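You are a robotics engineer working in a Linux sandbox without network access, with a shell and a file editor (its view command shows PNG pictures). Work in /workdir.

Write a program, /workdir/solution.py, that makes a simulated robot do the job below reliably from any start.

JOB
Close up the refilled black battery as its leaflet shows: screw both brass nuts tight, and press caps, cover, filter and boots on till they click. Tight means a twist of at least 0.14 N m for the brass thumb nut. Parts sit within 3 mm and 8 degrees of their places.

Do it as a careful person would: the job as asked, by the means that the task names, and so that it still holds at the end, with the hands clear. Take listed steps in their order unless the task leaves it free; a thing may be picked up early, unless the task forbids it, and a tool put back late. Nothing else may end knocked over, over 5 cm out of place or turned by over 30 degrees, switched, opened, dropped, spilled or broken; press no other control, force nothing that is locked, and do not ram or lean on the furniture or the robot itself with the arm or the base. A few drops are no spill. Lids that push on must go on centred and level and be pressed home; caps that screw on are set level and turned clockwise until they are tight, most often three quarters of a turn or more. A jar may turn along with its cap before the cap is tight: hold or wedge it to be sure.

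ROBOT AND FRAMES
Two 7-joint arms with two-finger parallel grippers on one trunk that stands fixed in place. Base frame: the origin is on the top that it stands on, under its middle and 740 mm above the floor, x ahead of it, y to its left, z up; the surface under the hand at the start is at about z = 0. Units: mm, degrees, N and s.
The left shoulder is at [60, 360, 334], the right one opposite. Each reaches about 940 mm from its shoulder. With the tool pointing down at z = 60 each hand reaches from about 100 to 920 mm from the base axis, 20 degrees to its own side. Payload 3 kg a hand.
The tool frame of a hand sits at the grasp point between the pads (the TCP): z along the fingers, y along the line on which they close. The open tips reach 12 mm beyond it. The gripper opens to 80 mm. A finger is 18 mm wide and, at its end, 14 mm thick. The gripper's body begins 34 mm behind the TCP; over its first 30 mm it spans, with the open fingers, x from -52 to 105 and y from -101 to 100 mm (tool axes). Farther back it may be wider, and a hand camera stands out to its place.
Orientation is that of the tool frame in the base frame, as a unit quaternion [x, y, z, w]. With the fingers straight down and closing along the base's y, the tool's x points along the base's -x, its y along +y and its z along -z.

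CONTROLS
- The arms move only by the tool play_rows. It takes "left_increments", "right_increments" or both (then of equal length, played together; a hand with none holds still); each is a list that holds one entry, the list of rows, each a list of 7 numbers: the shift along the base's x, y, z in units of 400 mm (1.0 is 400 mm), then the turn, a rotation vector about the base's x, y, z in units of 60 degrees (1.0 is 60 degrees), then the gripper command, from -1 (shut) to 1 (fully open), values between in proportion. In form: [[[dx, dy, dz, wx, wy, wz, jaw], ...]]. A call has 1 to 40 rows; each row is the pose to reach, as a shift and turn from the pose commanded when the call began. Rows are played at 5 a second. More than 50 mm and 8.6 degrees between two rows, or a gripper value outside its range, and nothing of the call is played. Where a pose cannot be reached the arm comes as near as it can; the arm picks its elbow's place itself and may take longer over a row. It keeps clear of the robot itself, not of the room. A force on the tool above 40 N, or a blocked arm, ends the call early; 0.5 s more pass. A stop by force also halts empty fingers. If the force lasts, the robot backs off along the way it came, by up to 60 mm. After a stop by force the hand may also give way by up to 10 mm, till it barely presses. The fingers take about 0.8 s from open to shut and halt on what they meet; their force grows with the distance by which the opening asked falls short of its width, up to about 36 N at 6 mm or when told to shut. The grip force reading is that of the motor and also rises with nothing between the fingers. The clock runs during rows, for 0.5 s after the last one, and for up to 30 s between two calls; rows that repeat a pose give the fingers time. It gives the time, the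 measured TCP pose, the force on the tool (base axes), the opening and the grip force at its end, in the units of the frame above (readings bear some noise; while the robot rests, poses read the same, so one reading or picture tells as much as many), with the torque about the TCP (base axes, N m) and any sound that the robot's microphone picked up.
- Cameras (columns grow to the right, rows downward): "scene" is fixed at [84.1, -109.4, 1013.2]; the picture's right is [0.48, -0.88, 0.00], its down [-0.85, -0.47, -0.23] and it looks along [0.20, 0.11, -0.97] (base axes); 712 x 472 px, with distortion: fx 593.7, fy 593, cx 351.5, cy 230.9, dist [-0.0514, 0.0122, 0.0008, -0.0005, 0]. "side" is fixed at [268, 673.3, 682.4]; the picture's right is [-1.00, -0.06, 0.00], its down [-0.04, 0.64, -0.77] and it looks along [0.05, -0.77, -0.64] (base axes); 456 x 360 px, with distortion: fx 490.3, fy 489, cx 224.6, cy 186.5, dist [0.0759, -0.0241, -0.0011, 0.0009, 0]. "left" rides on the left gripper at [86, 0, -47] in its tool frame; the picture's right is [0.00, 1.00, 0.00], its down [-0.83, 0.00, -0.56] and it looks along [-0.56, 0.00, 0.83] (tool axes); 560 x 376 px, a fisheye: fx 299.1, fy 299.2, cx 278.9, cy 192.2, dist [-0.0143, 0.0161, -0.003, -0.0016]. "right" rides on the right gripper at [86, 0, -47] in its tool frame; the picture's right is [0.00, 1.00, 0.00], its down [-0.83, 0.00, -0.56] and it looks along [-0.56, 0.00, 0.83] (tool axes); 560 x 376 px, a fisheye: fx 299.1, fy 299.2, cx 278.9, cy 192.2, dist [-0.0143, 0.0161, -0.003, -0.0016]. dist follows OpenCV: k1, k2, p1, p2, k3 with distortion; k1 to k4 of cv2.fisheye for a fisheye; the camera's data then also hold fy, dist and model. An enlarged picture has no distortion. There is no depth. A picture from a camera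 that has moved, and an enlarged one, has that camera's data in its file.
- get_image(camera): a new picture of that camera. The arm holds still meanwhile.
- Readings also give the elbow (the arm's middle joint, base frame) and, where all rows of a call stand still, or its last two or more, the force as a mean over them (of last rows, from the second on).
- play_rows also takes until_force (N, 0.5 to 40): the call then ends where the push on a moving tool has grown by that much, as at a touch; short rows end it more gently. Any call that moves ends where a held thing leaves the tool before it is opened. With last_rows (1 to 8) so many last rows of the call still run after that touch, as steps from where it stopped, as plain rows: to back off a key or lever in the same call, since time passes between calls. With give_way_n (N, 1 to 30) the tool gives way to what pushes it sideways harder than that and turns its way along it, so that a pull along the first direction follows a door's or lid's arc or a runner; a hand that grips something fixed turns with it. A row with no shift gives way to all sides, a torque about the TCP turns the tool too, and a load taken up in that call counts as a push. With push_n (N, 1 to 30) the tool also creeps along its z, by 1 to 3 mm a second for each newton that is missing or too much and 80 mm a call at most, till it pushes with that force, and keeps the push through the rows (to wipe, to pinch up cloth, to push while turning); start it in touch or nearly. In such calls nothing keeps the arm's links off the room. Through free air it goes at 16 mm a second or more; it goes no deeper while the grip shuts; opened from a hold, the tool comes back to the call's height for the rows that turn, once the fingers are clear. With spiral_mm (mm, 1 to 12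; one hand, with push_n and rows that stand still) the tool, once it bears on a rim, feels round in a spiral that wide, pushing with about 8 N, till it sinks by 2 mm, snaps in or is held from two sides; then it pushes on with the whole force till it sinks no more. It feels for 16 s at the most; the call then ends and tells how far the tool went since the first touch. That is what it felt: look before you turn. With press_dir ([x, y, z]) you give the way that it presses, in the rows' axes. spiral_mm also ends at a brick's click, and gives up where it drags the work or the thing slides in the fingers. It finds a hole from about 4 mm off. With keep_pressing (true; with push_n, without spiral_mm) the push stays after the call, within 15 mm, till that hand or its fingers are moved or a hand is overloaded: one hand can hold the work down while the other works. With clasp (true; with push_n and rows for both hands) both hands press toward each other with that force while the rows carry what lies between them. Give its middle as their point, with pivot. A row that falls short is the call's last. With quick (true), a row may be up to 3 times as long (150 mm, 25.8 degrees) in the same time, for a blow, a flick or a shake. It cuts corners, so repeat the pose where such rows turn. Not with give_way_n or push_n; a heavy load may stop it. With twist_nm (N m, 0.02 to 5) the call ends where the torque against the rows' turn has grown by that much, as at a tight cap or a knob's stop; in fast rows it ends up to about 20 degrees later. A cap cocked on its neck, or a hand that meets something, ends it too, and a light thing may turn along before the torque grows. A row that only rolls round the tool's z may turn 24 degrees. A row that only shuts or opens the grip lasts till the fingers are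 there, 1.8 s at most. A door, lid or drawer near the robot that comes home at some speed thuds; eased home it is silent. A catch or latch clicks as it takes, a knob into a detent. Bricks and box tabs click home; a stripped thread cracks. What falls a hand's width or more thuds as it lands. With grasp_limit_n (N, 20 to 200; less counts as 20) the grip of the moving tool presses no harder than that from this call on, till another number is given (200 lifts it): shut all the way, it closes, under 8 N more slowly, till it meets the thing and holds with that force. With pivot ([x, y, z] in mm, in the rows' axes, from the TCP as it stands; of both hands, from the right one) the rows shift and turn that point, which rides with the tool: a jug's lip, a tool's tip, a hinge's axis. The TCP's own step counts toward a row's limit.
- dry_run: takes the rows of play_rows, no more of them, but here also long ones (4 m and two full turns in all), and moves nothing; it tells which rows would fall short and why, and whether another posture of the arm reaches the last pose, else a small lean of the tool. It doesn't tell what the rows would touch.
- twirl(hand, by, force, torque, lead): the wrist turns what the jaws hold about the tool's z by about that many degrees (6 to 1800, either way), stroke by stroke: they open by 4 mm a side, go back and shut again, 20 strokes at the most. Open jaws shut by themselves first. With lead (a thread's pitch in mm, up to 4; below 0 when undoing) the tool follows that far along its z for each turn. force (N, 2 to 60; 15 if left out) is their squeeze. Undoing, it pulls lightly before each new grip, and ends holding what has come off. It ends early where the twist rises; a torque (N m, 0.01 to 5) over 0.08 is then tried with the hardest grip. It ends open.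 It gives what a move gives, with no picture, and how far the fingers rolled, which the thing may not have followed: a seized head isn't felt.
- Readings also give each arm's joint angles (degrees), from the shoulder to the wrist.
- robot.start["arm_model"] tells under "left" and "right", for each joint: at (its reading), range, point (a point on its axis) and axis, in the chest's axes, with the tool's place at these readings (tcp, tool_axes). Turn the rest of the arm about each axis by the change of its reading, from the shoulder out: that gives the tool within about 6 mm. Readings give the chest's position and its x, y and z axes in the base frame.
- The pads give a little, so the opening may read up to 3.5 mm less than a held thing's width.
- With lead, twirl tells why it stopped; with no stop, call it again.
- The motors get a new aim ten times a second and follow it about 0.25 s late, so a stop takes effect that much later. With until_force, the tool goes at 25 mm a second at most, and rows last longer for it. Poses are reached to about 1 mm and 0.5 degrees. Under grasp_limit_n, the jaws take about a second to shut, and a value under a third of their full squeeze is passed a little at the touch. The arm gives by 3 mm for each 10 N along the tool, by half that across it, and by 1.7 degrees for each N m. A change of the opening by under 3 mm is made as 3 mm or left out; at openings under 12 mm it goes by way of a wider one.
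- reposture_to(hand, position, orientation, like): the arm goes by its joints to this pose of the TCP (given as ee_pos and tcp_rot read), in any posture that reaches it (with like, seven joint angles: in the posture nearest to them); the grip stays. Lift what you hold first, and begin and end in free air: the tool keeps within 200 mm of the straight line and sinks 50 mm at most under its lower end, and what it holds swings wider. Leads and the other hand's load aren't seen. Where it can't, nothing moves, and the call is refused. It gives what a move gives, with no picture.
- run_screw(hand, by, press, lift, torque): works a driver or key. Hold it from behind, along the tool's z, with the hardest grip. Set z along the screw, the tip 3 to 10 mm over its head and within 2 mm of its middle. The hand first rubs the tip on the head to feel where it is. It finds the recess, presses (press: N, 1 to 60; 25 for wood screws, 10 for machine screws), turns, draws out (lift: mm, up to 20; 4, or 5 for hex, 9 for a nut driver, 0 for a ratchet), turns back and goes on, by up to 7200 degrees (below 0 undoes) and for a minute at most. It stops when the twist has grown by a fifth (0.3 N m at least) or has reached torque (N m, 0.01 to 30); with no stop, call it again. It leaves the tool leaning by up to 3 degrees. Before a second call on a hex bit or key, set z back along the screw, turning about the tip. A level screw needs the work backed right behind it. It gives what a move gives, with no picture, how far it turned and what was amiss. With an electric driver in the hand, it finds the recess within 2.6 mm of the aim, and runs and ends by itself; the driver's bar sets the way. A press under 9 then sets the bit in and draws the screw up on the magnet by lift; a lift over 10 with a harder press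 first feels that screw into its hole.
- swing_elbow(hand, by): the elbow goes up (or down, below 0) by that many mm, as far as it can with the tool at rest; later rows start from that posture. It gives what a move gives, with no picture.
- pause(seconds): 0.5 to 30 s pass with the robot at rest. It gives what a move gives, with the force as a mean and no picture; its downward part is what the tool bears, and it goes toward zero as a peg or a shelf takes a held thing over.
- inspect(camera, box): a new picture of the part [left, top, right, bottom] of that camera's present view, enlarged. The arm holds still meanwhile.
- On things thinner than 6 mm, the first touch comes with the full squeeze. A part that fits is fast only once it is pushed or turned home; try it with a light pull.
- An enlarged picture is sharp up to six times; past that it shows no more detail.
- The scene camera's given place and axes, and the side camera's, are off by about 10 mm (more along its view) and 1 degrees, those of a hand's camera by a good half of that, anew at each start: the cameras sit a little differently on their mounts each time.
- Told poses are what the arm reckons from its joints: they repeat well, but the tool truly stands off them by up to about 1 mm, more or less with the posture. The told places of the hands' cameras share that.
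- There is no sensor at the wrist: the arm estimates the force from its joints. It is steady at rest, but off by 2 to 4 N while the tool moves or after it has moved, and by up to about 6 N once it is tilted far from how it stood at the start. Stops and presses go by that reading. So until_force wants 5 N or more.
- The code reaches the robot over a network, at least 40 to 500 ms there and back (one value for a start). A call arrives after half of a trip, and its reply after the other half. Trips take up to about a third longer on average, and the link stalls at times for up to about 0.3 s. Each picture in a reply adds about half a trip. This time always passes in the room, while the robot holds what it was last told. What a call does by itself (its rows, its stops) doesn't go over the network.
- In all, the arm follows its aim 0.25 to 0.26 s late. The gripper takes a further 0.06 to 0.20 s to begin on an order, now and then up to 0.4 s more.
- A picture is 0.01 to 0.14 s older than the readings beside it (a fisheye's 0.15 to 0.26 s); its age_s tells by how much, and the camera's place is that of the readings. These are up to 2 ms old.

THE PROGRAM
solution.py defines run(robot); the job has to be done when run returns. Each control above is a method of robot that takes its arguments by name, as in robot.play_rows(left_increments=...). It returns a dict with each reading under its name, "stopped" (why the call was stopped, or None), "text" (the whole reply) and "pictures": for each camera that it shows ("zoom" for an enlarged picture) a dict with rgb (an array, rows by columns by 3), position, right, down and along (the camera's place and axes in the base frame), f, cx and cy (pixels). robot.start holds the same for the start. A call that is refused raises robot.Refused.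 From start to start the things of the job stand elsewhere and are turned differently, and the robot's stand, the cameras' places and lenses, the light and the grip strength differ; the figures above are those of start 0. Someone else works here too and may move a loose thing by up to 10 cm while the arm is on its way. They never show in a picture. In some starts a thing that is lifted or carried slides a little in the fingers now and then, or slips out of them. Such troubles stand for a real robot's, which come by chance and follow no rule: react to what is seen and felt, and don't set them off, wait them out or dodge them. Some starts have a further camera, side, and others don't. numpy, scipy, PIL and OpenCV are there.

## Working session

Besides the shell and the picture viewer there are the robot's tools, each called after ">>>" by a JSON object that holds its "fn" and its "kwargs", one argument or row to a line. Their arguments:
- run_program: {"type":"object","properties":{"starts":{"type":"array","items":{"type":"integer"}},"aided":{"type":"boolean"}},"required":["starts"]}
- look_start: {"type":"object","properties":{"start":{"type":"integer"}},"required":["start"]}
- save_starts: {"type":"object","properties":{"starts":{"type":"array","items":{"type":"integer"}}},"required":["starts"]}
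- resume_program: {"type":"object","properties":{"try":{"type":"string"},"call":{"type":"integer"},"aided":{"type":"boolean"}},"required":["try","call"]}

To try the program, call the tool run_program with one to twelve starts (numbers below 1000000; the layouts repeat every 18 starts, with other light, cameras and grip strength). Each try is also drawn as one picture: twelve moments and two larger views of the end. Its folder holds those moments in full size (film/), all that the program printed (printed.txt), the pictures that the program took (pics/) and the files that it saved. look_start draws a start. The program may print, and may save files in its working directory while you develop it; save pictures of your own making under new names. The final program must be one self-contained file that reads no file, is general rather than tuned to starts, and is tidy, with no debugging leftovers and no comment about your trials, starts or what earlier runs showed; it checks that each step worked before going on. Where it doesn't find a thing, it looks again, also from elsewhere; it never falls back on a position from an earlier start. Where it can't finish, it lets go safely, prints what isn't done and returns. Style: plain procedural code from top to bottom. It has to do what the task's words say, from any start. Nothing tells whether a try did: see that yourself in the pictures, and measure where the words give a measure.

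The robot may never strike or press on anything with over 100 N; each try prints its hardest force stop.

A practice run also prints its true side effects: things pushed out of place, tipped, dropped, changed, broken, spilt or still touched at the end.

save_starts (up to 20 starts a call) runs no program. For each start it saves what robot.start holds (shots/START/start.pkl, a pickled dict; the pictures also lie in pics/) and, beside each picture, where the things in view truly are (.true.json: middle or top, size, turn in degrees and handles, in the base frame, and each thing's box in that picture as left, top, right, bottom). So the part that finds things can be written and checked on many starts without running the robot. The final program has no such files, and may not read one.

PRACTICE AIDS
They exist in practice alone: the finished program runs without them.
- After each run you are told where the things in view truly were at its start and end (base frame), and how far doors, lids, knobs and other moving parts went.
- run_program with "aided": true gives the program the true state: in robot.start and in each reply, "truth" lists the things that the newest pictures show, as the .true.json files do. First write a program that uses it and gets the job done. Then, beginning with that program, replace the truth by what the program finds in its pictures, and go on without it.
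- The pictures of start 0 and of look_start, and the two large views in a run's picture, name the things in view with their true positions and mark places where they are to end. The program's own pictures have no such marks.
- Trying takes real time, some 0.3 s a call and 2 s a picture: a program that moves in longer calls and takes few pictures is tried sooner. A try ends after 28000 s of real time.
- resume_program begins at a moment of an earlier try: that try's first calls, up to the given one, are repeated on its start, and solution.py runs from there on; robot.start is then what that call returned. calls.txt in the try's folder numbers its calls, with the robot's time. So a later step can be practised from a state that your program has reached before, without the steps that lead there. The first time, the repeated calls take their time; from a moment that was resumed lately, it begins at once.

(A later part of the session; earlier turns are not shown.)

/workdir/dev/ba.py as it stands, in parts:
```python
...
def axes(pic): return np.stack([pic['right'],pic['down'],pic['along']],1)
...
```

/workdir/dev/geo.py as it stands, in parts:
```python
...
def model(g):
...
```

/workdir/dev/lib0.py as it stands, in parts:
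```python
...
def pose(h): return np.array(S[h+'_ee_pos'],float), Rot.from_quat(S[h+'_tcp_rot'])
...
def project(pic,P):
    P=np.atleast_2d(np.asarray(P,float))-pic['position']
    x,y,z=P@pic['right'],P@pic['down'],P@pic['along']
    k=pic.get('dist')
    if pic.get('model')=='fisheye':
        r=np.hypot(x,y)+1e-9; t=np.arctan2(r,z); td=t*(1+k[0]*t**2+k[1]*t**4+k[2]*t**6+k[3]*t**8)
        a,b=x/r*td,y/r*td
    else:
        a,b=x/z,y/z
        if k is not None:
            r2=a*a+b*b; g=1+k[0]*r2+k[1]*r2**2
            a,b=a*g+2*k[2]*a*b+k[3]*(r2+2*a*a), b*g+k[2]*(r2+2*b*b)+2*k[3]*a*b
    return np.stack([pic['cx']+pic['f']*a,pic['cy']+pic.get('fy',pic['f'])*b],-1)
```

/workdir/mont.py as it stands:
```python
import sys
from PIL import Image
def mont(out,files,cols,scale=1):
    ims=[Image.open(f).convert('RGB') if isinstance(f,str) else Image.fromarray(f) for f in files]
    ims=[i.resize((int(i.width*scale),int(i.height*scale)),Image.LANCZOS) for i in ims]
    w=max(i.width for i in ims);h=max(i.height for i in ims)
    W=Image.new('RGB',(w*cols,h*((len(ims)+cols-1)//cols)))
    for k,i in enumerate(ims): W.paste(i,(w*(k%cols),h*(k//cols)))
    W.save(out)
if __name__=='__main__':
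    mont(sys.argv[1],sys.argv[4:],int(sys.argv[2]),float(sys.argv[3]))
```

View /workdir/pics/m.png

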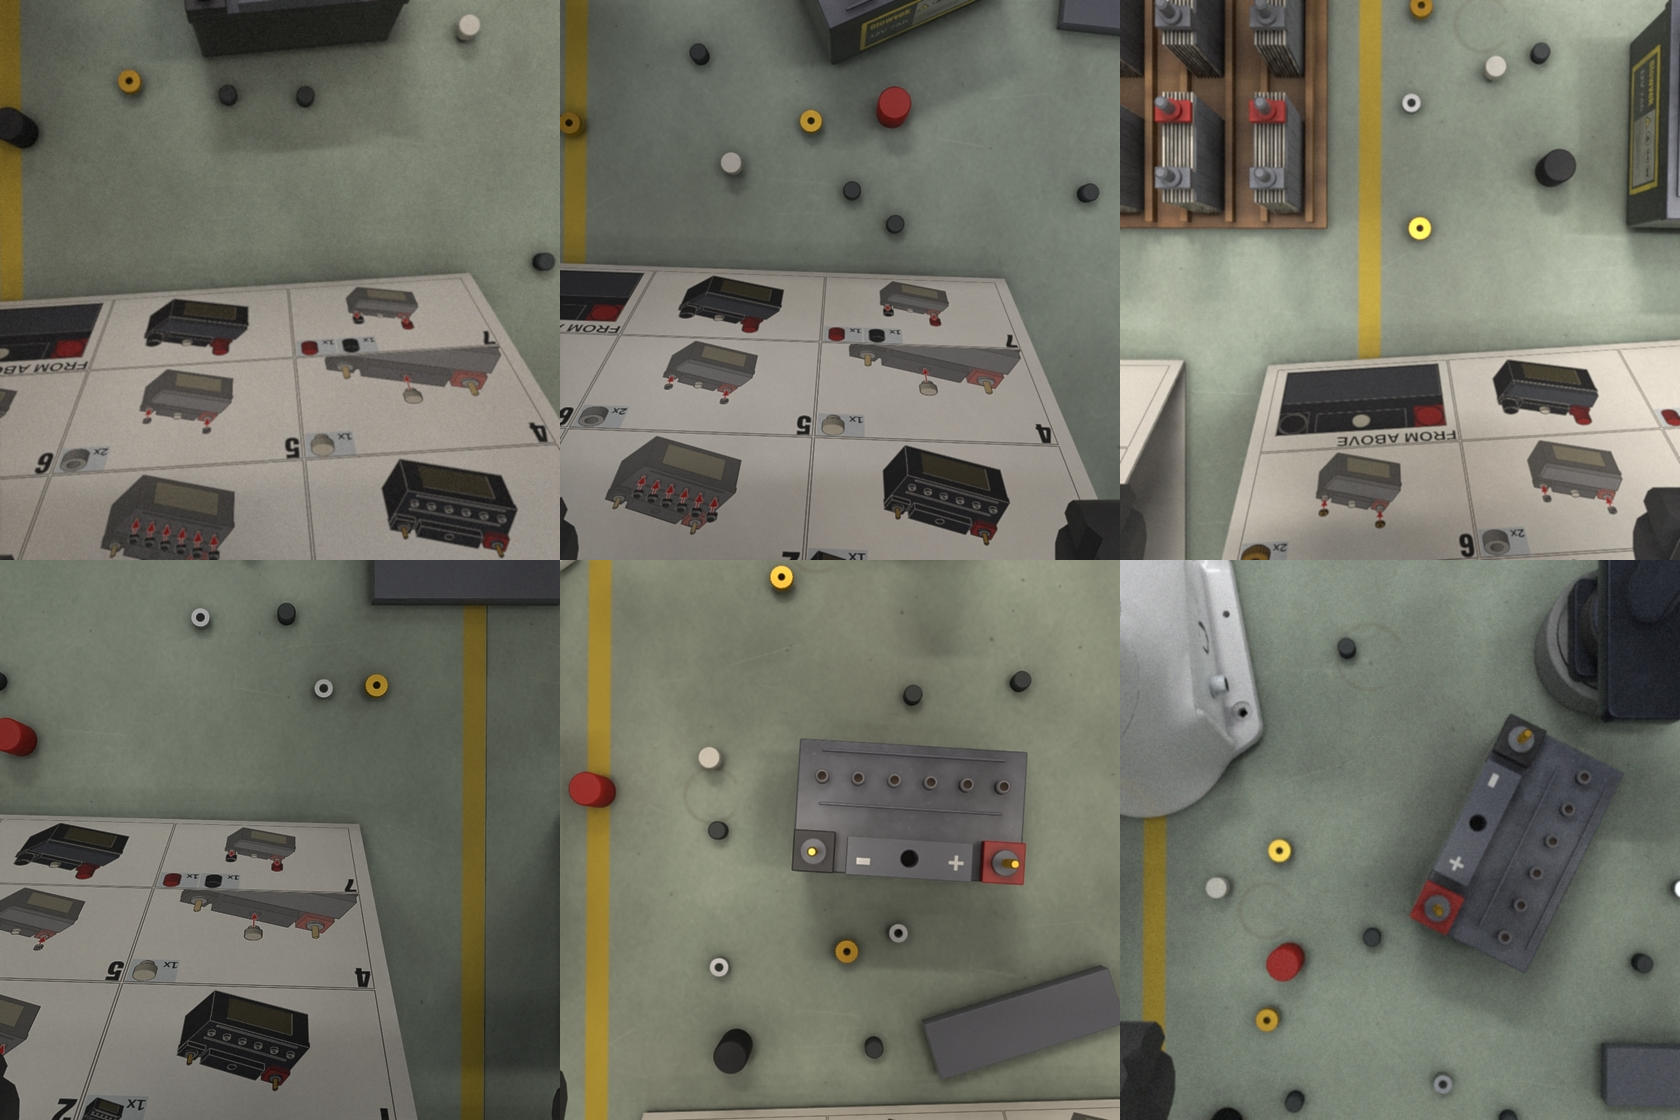

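```bash
cd /workdir; mkdir -p src; cat > src/00_head.py <<'E'
"""Close up the refilled battery in the leaflet's order: caps, cover, filter, spacers, nuts, boots.

Units are mm, degrees and N. The battery's own frame has x along its length (the red terminal
at -x), y toward the terminal row and z up from the bench.
"""
import itertools

import cv2
import numpy as np
from scipy import ndimage
from scipy.optimize import least_squares
from scipy.spatial.transform import Rotation

HANDS = {"left": 1, "right": -1}

# Round parts: radius and height.
ROUND = {"cap": (7.0, 11.0), "filter": (8.0, 18.0), "spacer": (7.0, 9.0), "nut": (9.0, 11.0),
         "black boot": (13.0, 29.0), "red boot": (13.0, 29.0)}
COVER = (73.5, 22.0, 15.0)  # half length, half width, height

# The battery, in its own frame.
NECKS = [((i - 2.5) * 23.5, -18.8) for i in range(6)]
STUDS = [(-61.0, 30.25), (61.0, 30.25)]
VENT = (0.0, 31.3)
E
cat > src/10_camera.py <<'E'


# ---------------------------------------------------------------- geometry and cameras

def turn(axis, degrees):
    return Rotation.from_euler(axis, degrees, degrees=True).as_matrix()


def turn_by(vector):
    return Rotation.from_rotvec(vector, degrees=True).as_matrix()


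def unit(v):
    return v / (np.linalg.norm(v, axis=-1, keepdims=True) + 1e-12)


def wrap(angle, period=360.0):
    return (angle + period / 2) % period - period / 2


def apart(a, b):
    return float(np.hypot(a[0] - b[0], a[1] - b[1]))


def lattice(*axes):
    return np.stack(np.meshgrid(*axes, indexing="ij"), -1).reshape(-1, len(axes)).astype(float)


def mounted(picture, mount):
    """The picture with its camera's true place, given the mount's error in camera axes."""
    told = np.stack([picture["right"], picture["down"], picture["along"]], 1)
    return {**picture, "eye": picture["position"] + told @ mount[:3], "axes": told @ turn_by(mount[3:])}


def fisheye_gain(view, angle):
    return np.polyval([*view["dist"][::-1], 1.0], angle ** 2)


def project(view, points):
    x, y, z = np.moveaxis((np.asarray(points, float) - view["eye"]) @ view["axes"], -1, 0)
    if view.get("model") == "fisheye":
        radius = np.hypot(x, y) + 1e-9
        angle = np.minimum(np.arctan2(radius, z), 1.4)
        scale = angle * fisheye_gain(view, angle) / radius
    else:
        scale = 1 / np.maximum(z, 1.0)
    return np.stack([view["cx"] + view["f"] * scale * x,
                     view["cy"] + view.get("fy", view["f"]) * scale * y], -1)


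def on_level(view, pixels, z):
    """Where the rays of an enlarged picture's pixels meet the level z."""
    flat = (np.asarray(pixels, float) - [view["cx"], view["cy"]]) / view["f"]
    rays = np.concatenate([flat, np.ones_like(flat[..., :1])], -1) @ view["axes"].T
    return view["eye"] + rays * (z - view["eye"][2]) / np.minimum(rays[..., 2:], -1e-3)


def inside(view, pixels, border=3):
    height, width = view["rgb"].shape[:2]
    return np.all((pixels >= border) & (pixels <= [width - 1 - border, height - 1 - border]), -1)


def sample(image, pixels):
    """The nearest pixels' values."""
    columns = np.clip(np.rint(pixels[..., 0]), 0, image.shape[1] - 1).astype(int)
    rows = np.clip(np.rint(pixels[..., 1]), 0, image.shape[0] - 1).astype(int)
    return image[rows, columns]


# ---------------------------------------------------------------- fitting edge models to pictures
# An edge model is an array of rows: a point and the edge's direction there.

def line_edges(start, end, count):
    start, end = np.array(start, float), np.array(end, float)
    points = start + (end - start) * np.linspace(0.12, 0.88, count)[:, None]
    return np.hstack([points, np.tile(unit(end - start), (count, 1))])


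def box_edges(x0, x1, y0, y1, z, count):
    corners = [(x0, y0, z), (x1, y0, z), (x1, y1, z), (x0, y1, z)]
    return np.vstack([line_edges(corners[i - 1], corners[i], count) for i in range(4)])


def ring_edges(x, y, z, radius, count):
    angle = np.arange(count) * 2 * np.pi / count
    cos, sin = np.cos(angle), np.sin(angle)
    return np.stack([x + radius * cos, y + radius * sin, z + 0 * cos, -sin, cos, 0 * cos], 1)


def placed(edges, position, rotation):
    return np.hstack([edges[:, :3] @ rotation.T + position, edges[:, 3:] @ rotation.T])


def edge_pixels(view, edges):
    pixels = project(view, edges[:, :3])
    along = unit(project(view, edges[:, :3] + 0.1 * edges[:, 3:]) - pixels)
    return pixels, along[:, ::-1] * [1, -1]


def seek_edges(view, edges, reach):
    """For each model point: the picture's edge within reach pixels, its normal and its weight."""
    pixels, normals = edge_pixels(view, edges)
    steps = np.arange(-reach - 3, reach + 3.01, 0.25)
    probes = (pixels[:, None] + steps[:, None] * normals[:, None]).astype(np.float32)
    colours = cv2.remap(view["rgb"].astype(np.float32), probes, None, cv2.INTER_LINEAR,
                        borderMode=cv2.BORDER_REPLICATE)
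    slope = 4 * np.linalg.norm(ndimage.gaussian_filter1d(colours, 3, axis=1, order=1), axis=2)
    peaks = (slope >= np.roll(slope, 1, 1)) & (slope > np.roll(slope, -1, 1)) & (np.abs(steps) <= reach)
    best = np.argmax(slope * peaks * np.exp(-(steps / reach) ** 2), 1)
    strength = (slope * peaks)[np.arange(len(best)), best]
    weight = np.clip((strength - 4) / 16, 0, 1) * inside(view, pixels, 5)
    return pixels + steps[best, None] * normals, normals, weight


def fit_edges(model, guess, spread, reaches):
    """Fit the parameters of model(parameters) -> [(view, edges), ...] with a shrinking search reach.

    Gives the parameters and the share of the points in view that lie on an edge of the picture.
    """
    guess = values = np.array(guess, float)
    for reach in reaches:
        found = [seek_edges(view, edges, reach) for view, edges in model(values)]

        def misses(trial):
            return np.concatenate([np.sum((project(view, edges[:, :3]) - at) * normals, 1)
                                   for (view, edges), (at, normals, _) in zip(model(trial), found)])

        strength = weight = np.concatenate([item[2] for item in found])
        for _ in range(3):
            values = least_squares(lambda v: np.r_[misses(v) * weight, (v - guess) / spread], values,
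                                   method="lm", max_nfev=3 * len(guess) + 3).x
            weight = strength / np.sqrt(1 + (misses(values) / (0.2 * reach)) ** 2)
    shown = sum(inside(view, project(view, edges[:, :3]), 5).sum() for view, edges in model(values))
    hits = (np.abs(misses(values)) < 0.5 * reaches[-1]) & (strength > 0.15)
    return values, hits.sum() / max(shown, 0.5 * len(hits))


def best_shift(view, edges, shifts, blur):
    """The shift of an edge model, out of the given ones, that lays it best on the picture's edges."""
    image = cv2.GaussianBlur(view["rgb"].astype(np.float32), (0, 0), blur)
    down, right = np.gradient(image, axis=(0, 1))
    tensor = np.stack([(right * right - down * down).sum(2), 2 * (right * down).sum(2)], -1)
    tensor /= np.linalg.norm(tensor, axis=2, keepdims=True) + (14 / blur) ** 2
    across, up = edge_pixels(view, edges)[1].T
    wanted = np.stack([across * across - up * up, 2 * across * up], -1)
    scores = []
    for some in np.array_split(shifts, 1 + len(shifts) // 2000):
        pixels = project(view, edges[:, :3] + some[:, None])
        scores.append(np.mean(np.sum(sample(tensor, pixels) * wanted, -1) * inside(view, pixels), 1))
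    scores = np.concatenate(scores)
    return shifts[np.argmax(scores)], scores.max()


def tones(rgb):
    """Log brightness, greenness and warmth."""
    red, green, blue = np.moveaxis(np.log(np.asarray(rgb, np.float32) + 8), -1, 0)
    return (red + green + blue) / 3, green - (red + blue) / 2, red - blue


def is_red(rgb):
    _, green, warm = tones(rgb)
    return (green < -0.13) & (warm > 0.35)
E
cat > src/20_battery.py <<'E'


# ---------------------------------------------------------------- seeing the battery
# Its pose is x, y, z and heading.

def on_battery(pose, points):
    return np.asarray(points, float) @ turn("z", pose[3]).T + pose[:3]


def battery_edges():
    edges = [line_edges((-74.8, -43.2, 79.5), (74.8, -43.2, 79.5), 20),
             box_edges(-39.7, 39.7, 19.35, 43.55, 94.1, 8), ring_edges(*VENT, 94.1, 5.7, 20),
             box_edges(24.9, 33.45, 32.5, 36.6, 94.1, 5)]
    edges += [ring_edges(x, y, 87.05, 2.88, 12) for x, y in NECKS]
    for side, stud in zip((-1, 1), STUDS):
        edges += [line_edges((side * 74.8, -43.2, 79.5), (side * 74.8, 15, 79.5), 10),
                  box_edges(side * 47.9, side * 74.35, 16.8, 43.6, 89.5, 6),
                  ring_edges(*stud, 93.4, 8.45, 20), ring_edges(*stud, 115.0, 2.05, 8)]
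    arm = np.vstack([line_edges((1.8, -1.08, 0), (4.4, -1.08, 0), 3), line_edges((4.7, -0.4, 0), (4.7, 0.4, 0), 2),
                     line_edges((4.4, 1.08, 0), (1.8, 1.08, 0), 3)])
    edges += [placed(arm, (-29.55, 32.05, 94.1), turn("z", angle)) for angle in (0, 90, 180, 270)]
    return np.vstack(edges)


def battery_guesses(view):
    """Poses that put the red terminal on a red patch and the white + and - signs on bright marks."""
    rgb = cv2.GaussianBlur(view["rgb"], (0, 0), 1.0)
    bright = tones(rgb)[0]
    signs = np.array([(-29.5, 32, 94), (29.2, 34.5, 94)]) - [*STUDS[0], 90]
    around = np.array([(4.5, 5.5, 0), (4.5, -5.5, 0), (-4.5, 5.5, 0), (-4.5, -5.5, 0)])
    headings = np.arange(0.0, 360.0, 1.0)
    turns = np.array([turn("z", heading) for heading in headings])
    shifts = lattice(range(-6, 7, 2), range(-6, 7, 2), [0])
    guesses = []
    for outline in cv2.findContours(is_red(rgb).astype(np.uint8), cv2.RETR_EXTERNAL, cv2.CHAIN_APPROX_SIMPLE)[0]:
        middle, sides, _ = cv2.minAreaRect(on_level(view, outline[:, 0], 90)[:, :2].astype(np.float32))
        if min(sides) < 20 or max(sides) > 45:
            continue

        def probe(point):
            return sample(bright, project(view, [*middle, 90] + shifts[:, None] + turns @ point))

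        marks = [probe(sign) - np.max([probe(sign + step) for step in around], 0) for sign in signs]
        score = np.min(marks, 0) + 0.3 * np.sum(marks, 0)
        i, j = np.unravel_index(np.argmax(score), score.shape)
        if score[i, j] > 0.1:
            guesses.append(np.r_[[*middle, 0] + shifts[i] - turns[j] @ [*STUDS[0], 0], headings[j]])
    return guesses


def fit_battery(view, guess, edges):
    """The battery's pose near the guess, and how well the picture bears it out."""
    pixel = np.linalg.norm(on_battery(guess, (0, 0, 90)) - view["eye"]) / view["f"]
    shifts = lattice(np.arange(-4, 4.1), np.arange(-4, 4.1), [0])
    tries = [(*best_shift(view, placed(edges, guess[:3], turn("z", heading)), shifts, max(1.0, 0.6 / pixel)), heading)
             for heading in guess[3] + np.arange(-3, 3.1)]
    shift, _, heading = max(tries, key=lambda item: item[1])
    return fit_edges(lambda pose: [(view, placed(edges, pose[:3], turn("z", pose[3])))],
                     np.r_[guess[:3] + shift, heading], 3.0, (4, 3, 2, 2))
E
cat > dev/load.py <<'E'
import glob,pickle,json,time,sys
sys.path.insert(0,'/workdir')
from mont import mont
for f in sorted(glob.glob('/workdir/src/*.py')): exec(compile(open(f).read(),f,'exec'))
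np.set_printoptions(precision=2,suppress=True,linewidth=170)
def truth0(s):
    th={}
    for f in glob.glob(f'/workdir/shots/{s%18}/pics/*.true.json'):
        for x in json.load(open(f))['things']: th[(x['name'],tuple(x['centre']))]=x
    return list(th.values())
NAMES={'rubber valve cap':'cap','white vent filter':'filter','terminal spacer':'spacer','brass thumb nut':'nut','black terminal boot':'black boot','red terminal boot':'red boot','long valve cover':'cover'}
E
cat > dev/c1.py <<'E'
from load import *
E=battery_edges(); out={}
for s in range(12):
    L=pickle.load(open(f'runs/008_start{s}/log.pkl','rb'))
    B=[t for t in truth0(s) if t['name']=='refilled battery'][0]
    for h in HANDS:
        V=[mounted(l['pic'],np.zeros(6)) for l in L if l['cam']==h and l['tag'] in('z','sz')]
        good=[];q=[]
        for v in V:
            for g in battery_guesses(v):
                p,sc=fit_battery(v,g,E); q.append((round(sc,2),apart(p,B['centre'])<30))
                if sc>.45: good.append((v,p))
        pts=np.array([[-70,30,90],[70,30,90],[0,-40,85.]])
        x=least_squares(lambda x:np.concatenate([(project(mounted(v,x[:6]),on_battery(x[6:],pts))-project(v,on_battery(p,pts))).ravel() for v,p in good]+[x[:6]*.05,[x[8]]]),np.r_[np.zeros(6),good[0][1]]).x
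        x,sc=fit_edges(lambda x:[(mounted(v,x[:6]),placed(E,x[6:9],turn('z',x[9]))) for v,p in good],x,5.,(5,3,2,2))
        out[s,h]=(x,len(good))
        print(s,h[0],len(good),x[:6],x[6:9]-[*B['centre'][:2],0],round(sc,2),'true min',min(a for a,b in q if b),'false max',max([a for a,b in q if not b]+[0]))
pickle.dump(out,open('dev/mounts.pkl','wb'))
E
time python3 dev/c1.py
```

```text
0 l 6 [-12.26   1.2   -5.19  -0.32  -0.18   0.51] [0.03 0.71 0.1 ] 0.9 true min 0.09 false max 0.12
0 r 3 [-2.94  3.88 -6.96 -0.57  0.66 -0.61] [-0.42  0.93  0.26] 0.95 true min 0.35 false max 0.18
1 l 6 [-0.44 -0.84  1.68  0.5   0.15  0.26] [ 0.74  0.35 -0.22] 0.93 true min 0.84 false max 0.18
1 r 1 [1.53 1.3  6.85 0.28 0.35 0.49] [5.29 5.36 0.51] 0.98 true min 0.98 false max 0.17
2 l 5 [-4.89  9.45  2.02  0.64 -0.28 -0.21] [-0.04  0.44  1.81] 0.89 true min 0.88 false max 0.09
2 r 1 [ 0.65  0.45  0.75  0.09 -0.43  0.7 ] [-3.12  2.68  0.24] 0.91 true min 0.92 false max 0.14
3 l 6 [ -0.36   0.35 -10.14  -0.09   0.18   0.11] [ 0.46 -0.5   0.05] 0.95 true min 0.15 false max 0
3 r 5 [ 2.9  -0.19 -3.91  0.03 -0.07 -0.16] [ 0.93 -0.18  0.43] 0.83 true min 0.91 false max 0.19
4 l 7 [-3.93 -1.43  2.69  0.69 -0.16  0.32] [-0.1  -0.25 -0.06] 0.91 true min 0.87 false max 0
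4 r 7 [-2.84  2.49  6.4  -0.78  0.23 -0.06] [ 0.32  0.13 -0.22] 0.94 true min 0.8 false max 0.17
5 l 7 [ 1.49  3.29 -1.47  0.14 -0.35  0.02] [ 0.13 -0.89  0.09] 0.95 true min 0.29 false max 0
5 r 6 [ 2.16  0.84 -1.19 -0.56 -0.42 -0.52] [-0.26 -0.37 -0.12] 0.92 true min 0.83 false max 0.12
6 l 5 [ 2.88 -1.71  7.79 -0.14  0.48  0.48] [0.44 0.53 0.46] 0.94 true min 0.37 false max 0.1
6 r 5 [-4.39 -5.5   3.99  0.22  0.36 -0.47] [0.24 0.32 0.12] 0.93 true min 0.33 false max 0.19
7 l 5 [ 1.64 -2.01 -0.38  0.03 -0.71  0.53] [-0.52 -0.45  0.99] 0.87 true min 0.9 false max 0.11
7 r 7 [ 3.51 -0.03 -6.04 -0.19  0.02  0.17] [-0.61 -0.16 -0.09] 0.94 true min 0.88 false max 0.19Traceback (most recent call last):
  File "/workdir/dev/c1.py", line 14, in <module>
    x=least_squares(lambda x:np.concatenate([(project(mounted(v,x[:6]),on_battery(x[6:],pts))-project(v,on_battery(p,pts))).ravel() for v,p in good]+[x[:6]*.05,[x[8]]]),np.r_[np.zeros(6),good[0][1]]).x
                                                                                                                                                                                           ~~~~^^^
IndexError: list index out of range

real	0m29.811s
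user	0m28.147s
sys	0m2.009s
```

```bash
cd /workdir; sed -i 's/^        pts=np.array/        if len(good)<3: continue\n        pts=np.array/' dev/c1.py; python3 dev/c1.py | tail -7; cat > dev/c2.py <<'E'
from load import *
M=pickle.load(open('dev/mounts.pkl','rb'))
def toolview(l,m):
    h=l['cam'];R=Rotation.from_quat(l['state'][h+'_tcp_rot']).as_matrix();p=np.array(l['state'][h+'_ee_pos'])
    v=mounted(l['pic'],m); return {**v,'eye':R.T@(v['eye']-p),'axes':R.T@v['axes']}
if __name__=='__main__':
    ims=[]
    for s,h in((4,'left'),(5,'right'),(7,'right')):
        L=[l for l in pickle.load(open(f'runs/008_start{s}/log.pkl','rb')) if l['cam']==h and l['tag']=='pad']
        for l,sg in zip(L,(-1,1)):
            v=toolview(l,M[s,h][0][:6])
            Y,Z=np.meshgrid(np.arange(30,70,.1),np.arange(18,-24,-.1))
            im=cv2.remap(v['rgb'],project(v,np.stack([Y*0+9,sg*Y,Z],-1)).astype(np.float32),None,cv2.INTER_LINEAR)
            for y in range(30,71,2):
                for z in range(-24,19,2): cv2.circle(im,((y-30)*10,(18-z)*10),1+(y%10==0 and z%10==0),(0,255,255) if y%10 or z%10 else (255,0,0),-1)
            ims.append(im)
    mont('pics/m.png',ims[::2]+ims[1::2],3)
E
python3 dev/c2.py
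```

```text
8 r 5 [ 0.   -0.91 -2.94  0.11 -0.08 -2.16] [ 3.67 -1.05 -0.28] 0.99 true min 0.98 false max 0.22
9 l 6 [ 1.52 -2.45 -0.81  0.17  0.2   0.17] [-1.27 -0.19 -0.11] 0.93 true min 0.9 false max 0
9 r 5 [-5.11  0.07 10.56 -0.36  0.07  0.24] [-0.24 -0.59  0.41] 0.93 true min 0.3 false max 0.23
10 l 6 [ 4.8  -7.42 -9.38 -0.33  0.01 -0.27] [-0.2  -0.27 -0.32] 0.94 true min 0.93 false max 0.21
10 r 7 [-1.04 12.6  10.8   0.35 -0.27 -0.48] [-0.16  0.27  0.1 ] 0.94 true min 0.21 false max 0.26
11 l 6 [ 1.48  1.34 -3.1   0.38 -0.41  0.51] [ 0.45  0.15 -0.02] 0.94 true min 0.92 false max 0.15
11 r 4 [ -3.86   0.13 -13.72   0.54   0.04   0.33] [ 0.16  0.23 -0.39] 0.96 true min 0.26 false max 0.16
```

View /workdir/pics/m.png

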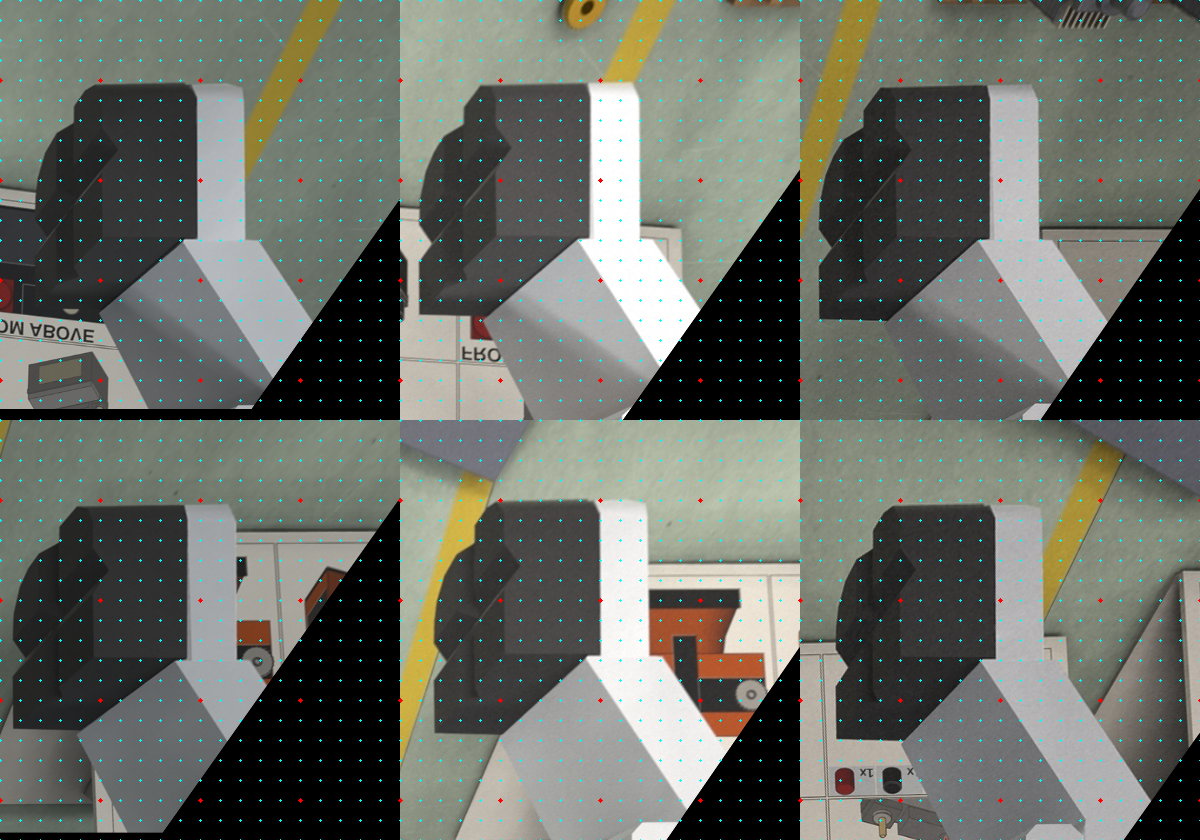

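```bash
cd /workdir; cat > dev/c3.py <<'E'
from c2 import *
F0=np.array([[9,49.4,8.5,9,49.4,-5.5],[9,40.5,9.4,9,48.5,9.6],[9,54.1,8,9,54.1,-5.5],[9,48.3,-5.9,-9,48.3,-5.9],[-9,40,-5.7,-9,48,-5.7],[9,55.5,-5.9,9.5,60.5,-14],[-9,48.3,-5.9,-10,54,-14],[-9,40,-5.5,-9,40,0],[9,48.3,-5.9,10,55,-17]],float)
def fe(F,s): return np.vstack([line_edges(f[:3]*[1,s,1],f[3:]*[1,s,1],10) for f in F])
def adj(v,d):
    R=turn_by(d[3:]); return {**v,'eye':R@v['eye']+d[:3],'axes':R@v['axes']}
D=[]
for (s,h),(x,n) in M.items():
    if n<5 or s==8: continue
    L=[l for l in pickle.load(open(f'runs/008_start{s}/log.pkl','rb')) if l['cam']==h and l['tag'] in('pad','pad2')]
    D.append(((s,h),[(toolview(l,x[:6]),sg) for l,sg in zip(L[:2],(-1,1))]))
F=F0.copy(); ds=np.zeros((len(D),6))
for it,reach in enumerate((14,10,8,6,4,3,3)):
    ms=[[seek_edges(adj(v,d),fe(F,sg),reach) for v,sg in V] for (k,V),d in zip(D,ds)]
    def f(x):
        F=x[:54].reshape(9,6); ds=x[54:].reshape(-1,6); e={s:fe(F,s)[:,:3] for s in(-1,1)}
        return np.concatenate([((project(adj(v,d),e[sg])-m[0])*m[1]).sum(1)*m[2] for (k,V),d,mm in zip(D,ds,ms) for (v,sg),m in zip(V,mm)]+[(F-F0).ravel()*1,(ds*[1,1,1,5,5,5]).ravel(),np.tile(ds.mean(0)*[5,5,5,30,30,30],20)])
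    r=least_squares(f,np.r_[F.ravel(),ds.ravel()],loss='soft_l1',f_scale=.5,max_nfev=6); F=r.x[:54].reshape(9,6); ds=r.x[54:].reshape(-1,6)
print(F,np.median(np.abs(r.fun)))
for (k,V),d in zip(D,ds): print(k,d)
E
time python3 dev/c3.py
```

```text
[[  8.75  49.41   8.49   8.6   49.5   -5.51]
 [  6.26  40.55  11.42   6.93  48.54  11.1 ]
 [  9.04  54.     8.     8.83  54.26  -5.48]
 [  8.99  48.04  -5.99  -9.01  47.92  -6.07]
 [ -8.77  40.01  -5.49  -8.93  48.    -5.63]
 [  8.74  55.61  -5.86   9.39  60.41 -14.07]
 [ -8.89  47.91  -6.12  -9.85  52.87 -14.37]
 [ -8.79  40.01  -5.49  -8.71  39.91   0.01]
 [  9.04  47.85  -6.1    9.72  54.51 -17.24]] 0.22171710535558223
(0, 'left') [-0.46  0.17 -0.43  0.26  0.09 -0.35]
(1, 'left') [ 0.19 -0.09 -0.12 -0.05 -0.05 -0.14]
(2, 'left') [ 0.47  0.12  1.75 -0.24 -0.32 -0.05]
(3, 'left') [ 0.68  0.33  0.13  0.02 -0.02 -0.12]
(3, 'right') [ 0.23  0.67  0.6   0.21 -0.03 -0.04]
(4, 'left') [ 0.1   0.37 -0.07 -0.02 -0.04 -0.11]
(4, 'right') [-0.06  0.71 -0.43  0.04  0.02  0.47]
(5, 'left') [-0.26 -0.22 -0.56 -0.    0.06 -0.06]
(5, 'right') [-0.37 -0.36 -0.08 -0.02 -0.06  0.25]
(6, 'left') [-0.03 -0.78 -0.13 -0.2   0.2  -0.08]
(6, 'right') [ 0.3  -0.07  0.06 -0.01  0.1   0.12]
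(7, 'left') [-0.06 -0.28  0.06  0.07 -0.05 -0.42]
(7, 'right') [ 0.04 -0.11 -0.07  0.13  0.08  0.25]
(9, 'left') [-0.29 -0.03  0.13 -0.04  0.02 -0.07]
(9, 'right') [-0.21  0.34  0.14  0.01  0.05  0.36]
(10, 'left') [-0.05 -0.47 -0.89 -0.07 -0.02 -0.13]
(10, 'right') [ 0.1  -0.04 -0.13  0.01  0.01  0.14]
(11, 'left') [-0.25  0.12  0.06 -0.12 -0.04 -0.05]
real	0m9.699s
user	0m14.381s
sys	0m0.244s
```

```bash
cd /workdir; cat > src/15_fingers.py <<'E'


# ---------------------------------------------------------------- a hand camera's mount, from its fingers

# Edges of one fully open finger in the tool frame.
FINGER_LINES = np.array([
    (8.75, 49.41, 8.49, 8.60, 49.50, -5.51), (6.26, 40.55, 11.42, 6.93, 48.54, 11.10),
    (9.04, 54.00, 8.00, 8.83, 54.26, -5.48), (8.99, 48.04, -5.99, -9.01, 47.92, -6.07),
    (-8.77, 40.01, -5.49, -8.93, 48.00, -5.63), (8.74, 55.61, -5.86, 9.39, 60.41, -14.07),
    (-8.89, 47.91, -6.12, -9.85, 52.87, -14.37), (-8.79, 40.01, -5.49, -8.71, 39.91, 0.01),
    (9.04, 47.85, -6.10, 9.72, 54.51, -17.24)])


def from_tool(view):
    """The same view, with its camera's place given in the tool frame."""
    position, rotation = view["tool"]
    return {**view, "eye": (view["eye"] - position) @ rotation, "axes": rotation.T @ view["axes"]}


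def fit_mount(whole, close_ups):
    """The mount's error, from the whole picture and one close-up of each open finger."""
    fingers = [np.vstack([line_edges(line[:3] * [1, side, 1], line[3:] * [1, side, 1], 10) for line in FINGER_LINES])
               for side in (-1, 1)]
    both, told = np.vstack(fingers), from_tool(mounted(whole, np.zeros(6)))
    span = np.arange(-20, 20.1, 1.0)
    shift = best_shift(told, both[::3], lattice(span, span, span[::2]) @ told["axes"].T, 1.6)[0]
    mount = fit_edges(lambda m: [(from_tool(mounted(whole, m)), both)], np.r_[-shift @ told["axes"], 0, 0, 0],
                      np.repeat([5.0, 0.5], 3), (4, 3, 2))[0]
    return fit_edges(lambda m: [(from_tool(mounted(view, m)), edges) for view, edges in zip(close_ups, fingers)],
                     mount, np.repeat([5.0, 1.0], 3), (7, 5, 3, 3))
E
cat > dev/c4.py <<'E'
from load import *
M=pickle.load(open('dev/mounts.pkl','rb')); out={}
def withtool(l):
    h=l['cam']; return {**l['pic'],'tool':(np.array(l['state'][h+'_ee_pos']),Rotation.from_quat(l['state'][h+'_tcp_rot']).as_matrix())}
for s in range(12):
    LL=pickle.load(open(f'runs/008_start{s}/log.pkl','rb'))
    for h in HANDS:
        L=[l for l in LL if l['cam']==h]; g=lambda t:[withtool(l) for l in L if l['tag']==t]
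        m,sc=fit_mount(g('sf')[3],g('pad')); out[s,h]=m; txt=f'{s} {h[0]} {sc:.2f} {m[3:]}'
        if g('pad2'):
            m2,sc2=fit_mount(g('padf')[0],g('pad2')); txt+=f' {sc2:.2f} {m2-m}'
        print(txt)
    V=[dict(mounted(withtool(l),out[s,l['cam']]),tag=l['tag'],hand=l['cam']) for l in LL if l['tag'] in('sf','sz','z')]
    pickle.dump(V,open(f'dev/views{s}.pkl','wb'))
E
time python3 dev/c4.py
cat > dev/c5.py <<'E'
from load import *
st={}
for s in range(12):
    V=pickle.load(open(f'dev/views{s}.pkl','rb')); tb=[]
    for v in V:
        if v['tag']!='sz': continue
        T=np.stack(tones(cv2.GaussianBlur(v['rgb'],(0,0),.8)),-1)
        m=(T[...,1]>.05)&(np.abs(T[...,2])<.45); t0=np.median(T[m],0); tb.append(t0)
        y=(T[...,1]>.2)&(T[...,2]>.7)
        if y.sum()>3000: st.setdefault('line',[]).append(np.r_[np.median(T[y],0)-t0,0])
        for t in truth0(s):
            k=NAMES.get(t['name'])
            if not k: continue
            r,h=ROUND.get(k,(15,15))
            uv=project(v,ring_edges(*t['centre'][:2],h,r*.74,16)[:,:3])
            if inside(v,uv,20).all():
                c=np.median(sample(T,uv),0); hole=np.median(sample(T,project(v,ring_edges(*t['centre'][:2],h,1.2,6)[:,:3]))[:,0])
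                st.setdefault(k,[]).append(np.r_[c-t0,hole-c[0]])
    print(s,np.min(tb,0),np.max(tb,0))
for k,x in st.items(): print(k,len(x),*np.percentile(x,[10,50,90],axis=0).T)
E
python3 dev/c5.py
```

```text
0 l 0.99 [-0.19 -0.13  0.04] 0.91 [ 0.42 -0.35  0.01 -0.09  0.    0.27]
0 r 0.96 [-0.59  0.5  -0.26] 0.97 [ 0.32  0.27 -0.41  0.19 -0.04 -0.  ]
1 l 0.99 [0.47 0.35 0.13] 0.91 [ 0.18  0.19 -0.03  0.17 -0.14  0.04]
1 r 0.97 [0.3  0.25 0.51]
2 l 0.99 [ 0.32  0.03 -0.15] 0.92 [-0.36  0.48  0.43  0.24 -0.02 -0.04]
2 r 0.96 [ 0.03 -0.53 -0.05]
3 l 1.00 [-0.12  0.34 -0.05] 0.89 [ 0.24  0.66  0.01  0.1  -0.29  0.03]
3 r 0.95 [ 0.01 -0.19 -0.33] 0.95 [ 0.02  0.    0.2   0.05 -0.01  0.09]
4 l 0.89 [ 0.66 -0.01  0.2 ] 0.91 [ 0.2   0.21  0.    0.13 -0.16  0.  ]
4 r 0.95 [-0.74 -0.08  0.3 ] 0.91 [-0.96 -0.06 -0.21  0.08  0.23 -0.25]
5 l 0.97 [ 0.21 -0.23 -0.07] 0.90 [ 0.44  0.1   0.16  0.12 -0.07  0.29]
5 r 0.97 [-0.65 -0.58 -0.29] 0.94 [-0.2   0.36  0.15  0.1   0.16  0.04]
6 l 0.94 [0.1  0.76 0.48] 0.94 [ 0.37  0.43  0.26  0.08 -0.28  0.13]
6 r 0.99 [ 0.37  0.27 -0.34] 0.97 [-0.23 -0.02  0.31 -0.15  0.15 -0.  ]
7 l 0.97 [-0.01 -0.41  0.09] 0.88 [ 0.26 -0.33  0.13 -0.05  0.21 -0.02]
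7 r 0.95 [-0.09 -0.25  0.31] 0.83 [-0.48  0.11  0.07 -0.02  0.21 -0.13]
8 l 0.99 [-0.09 -0.04 -0.62]
8 r 0.95 [ 0.26 -0.68  0.18] 0.97 [-0.01  0.18 -0.44  0.08  0.1   0.02]
9 l 0.96 [0.2  0.35 0.08] 0.97 [ 0.38  0.34 -0.1   0.2  -0.02  0.12]
9 r 1.00 [-0.29 -0.16  0.55] 0.92 [-0.07  0.04  0.22  0.01 -0.01 -0.17]
10 l 0.97 [-0.31  0.25 -0.4 ] 0.91 [ 0.57 -0.07  0.06  0.22 -0.07  0.12]
10 r 0.95 [ 0.39 -0.37 -0.37] 0.97 [-0.09  0.47  0.32  0.07 -0.06  0.01]
11 l 0.96 [ 0.33 -0.17  0.49] 0.87 [-0.14  0.23 -0.24  0.21 -0.08 -0.  ]
11 r 0.96 [ 0.7  -0.12  0.4 ] 0.98 [ 0.24 -0.08  0.13  0.01  0.05  0.08]
0 [4.92 0.06 0.03] [5.11 0.07 0.08]
1 [4.6  0.07 0.03] [4.91 0.08 0.09]
2 [4.61 0.07 0.03] [4.94 0.09 0.1 ]
3 [ 4.61  0.06 -0.01] [4.85 0.07 0.05]
4 [4.72 0.07 0.02] [4.96 0.08 0.08]
5 [4.88 0.07 0.06] [5.15 0.08 0.08]
6 [ 4.71  0.07 -0.04] [4.96 0.1  0.05]
7 [4.74 0.07 0.07] [5.17 0.07 0.1 ]
8 [4.25 0.08 0.  ] [4.88 0.09 0.06]
9 [4.72 0.08 0.03] [5.23 0.09 0.06]
10 [4.61 0.08 0.02] [4.89 0.1  0.13]
11 [4.69 0.06 0.08] [4.99 0.08 0.17]
line 139 [-0.24 -0.16 -0.07] [0.26 0.27 0.28] [0.9  0.93 0.97] [0. 0. 0.]
cap 278 [-0.76 -0.65 -0.54] [-0.05 -0.05 -0.03] [-0.09 -0.08 -0.06] [-0.01  0.03  0.06]
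nut 99 [-0.34 -0.03  0.21] [0.24 0.27 0.29] [0.95 1.09 1.14] [-1.42 -1.08 -0.56]
cover 50 [-0.36 -0.19 -0.04] [-0.11 -0.1  -0.09] [-0.13 -0.11 -0.09] [-0.01  0.    0.01]
filter 43 [0.23 0.33 0.44] [-0.06 -0.06 -0.06] [0.02 0.03 0.04] [-0.    0.01  0.02]
red boot 39 [-0.61 -0.46 -0.41] [-0.54 -0.51 -0.49] [0.89 0.95 1.03] [-0.01  0.    0.02]
spacer 96 [0.   0.34 0.61] [-0.08 -0.07 -0.06] [-0.07 -0.05 -0.02] [-1.51 -1.14 -0.61]
black boot 43 [-1.04 -0.87 -0.72] [-0.09 -0.08 -0.08] [-0.07 -0.05 -0.03] [-0.03 -0.    0.04]
real	0m13.538s
user	0m13.097s
sys	0m0.624s
```

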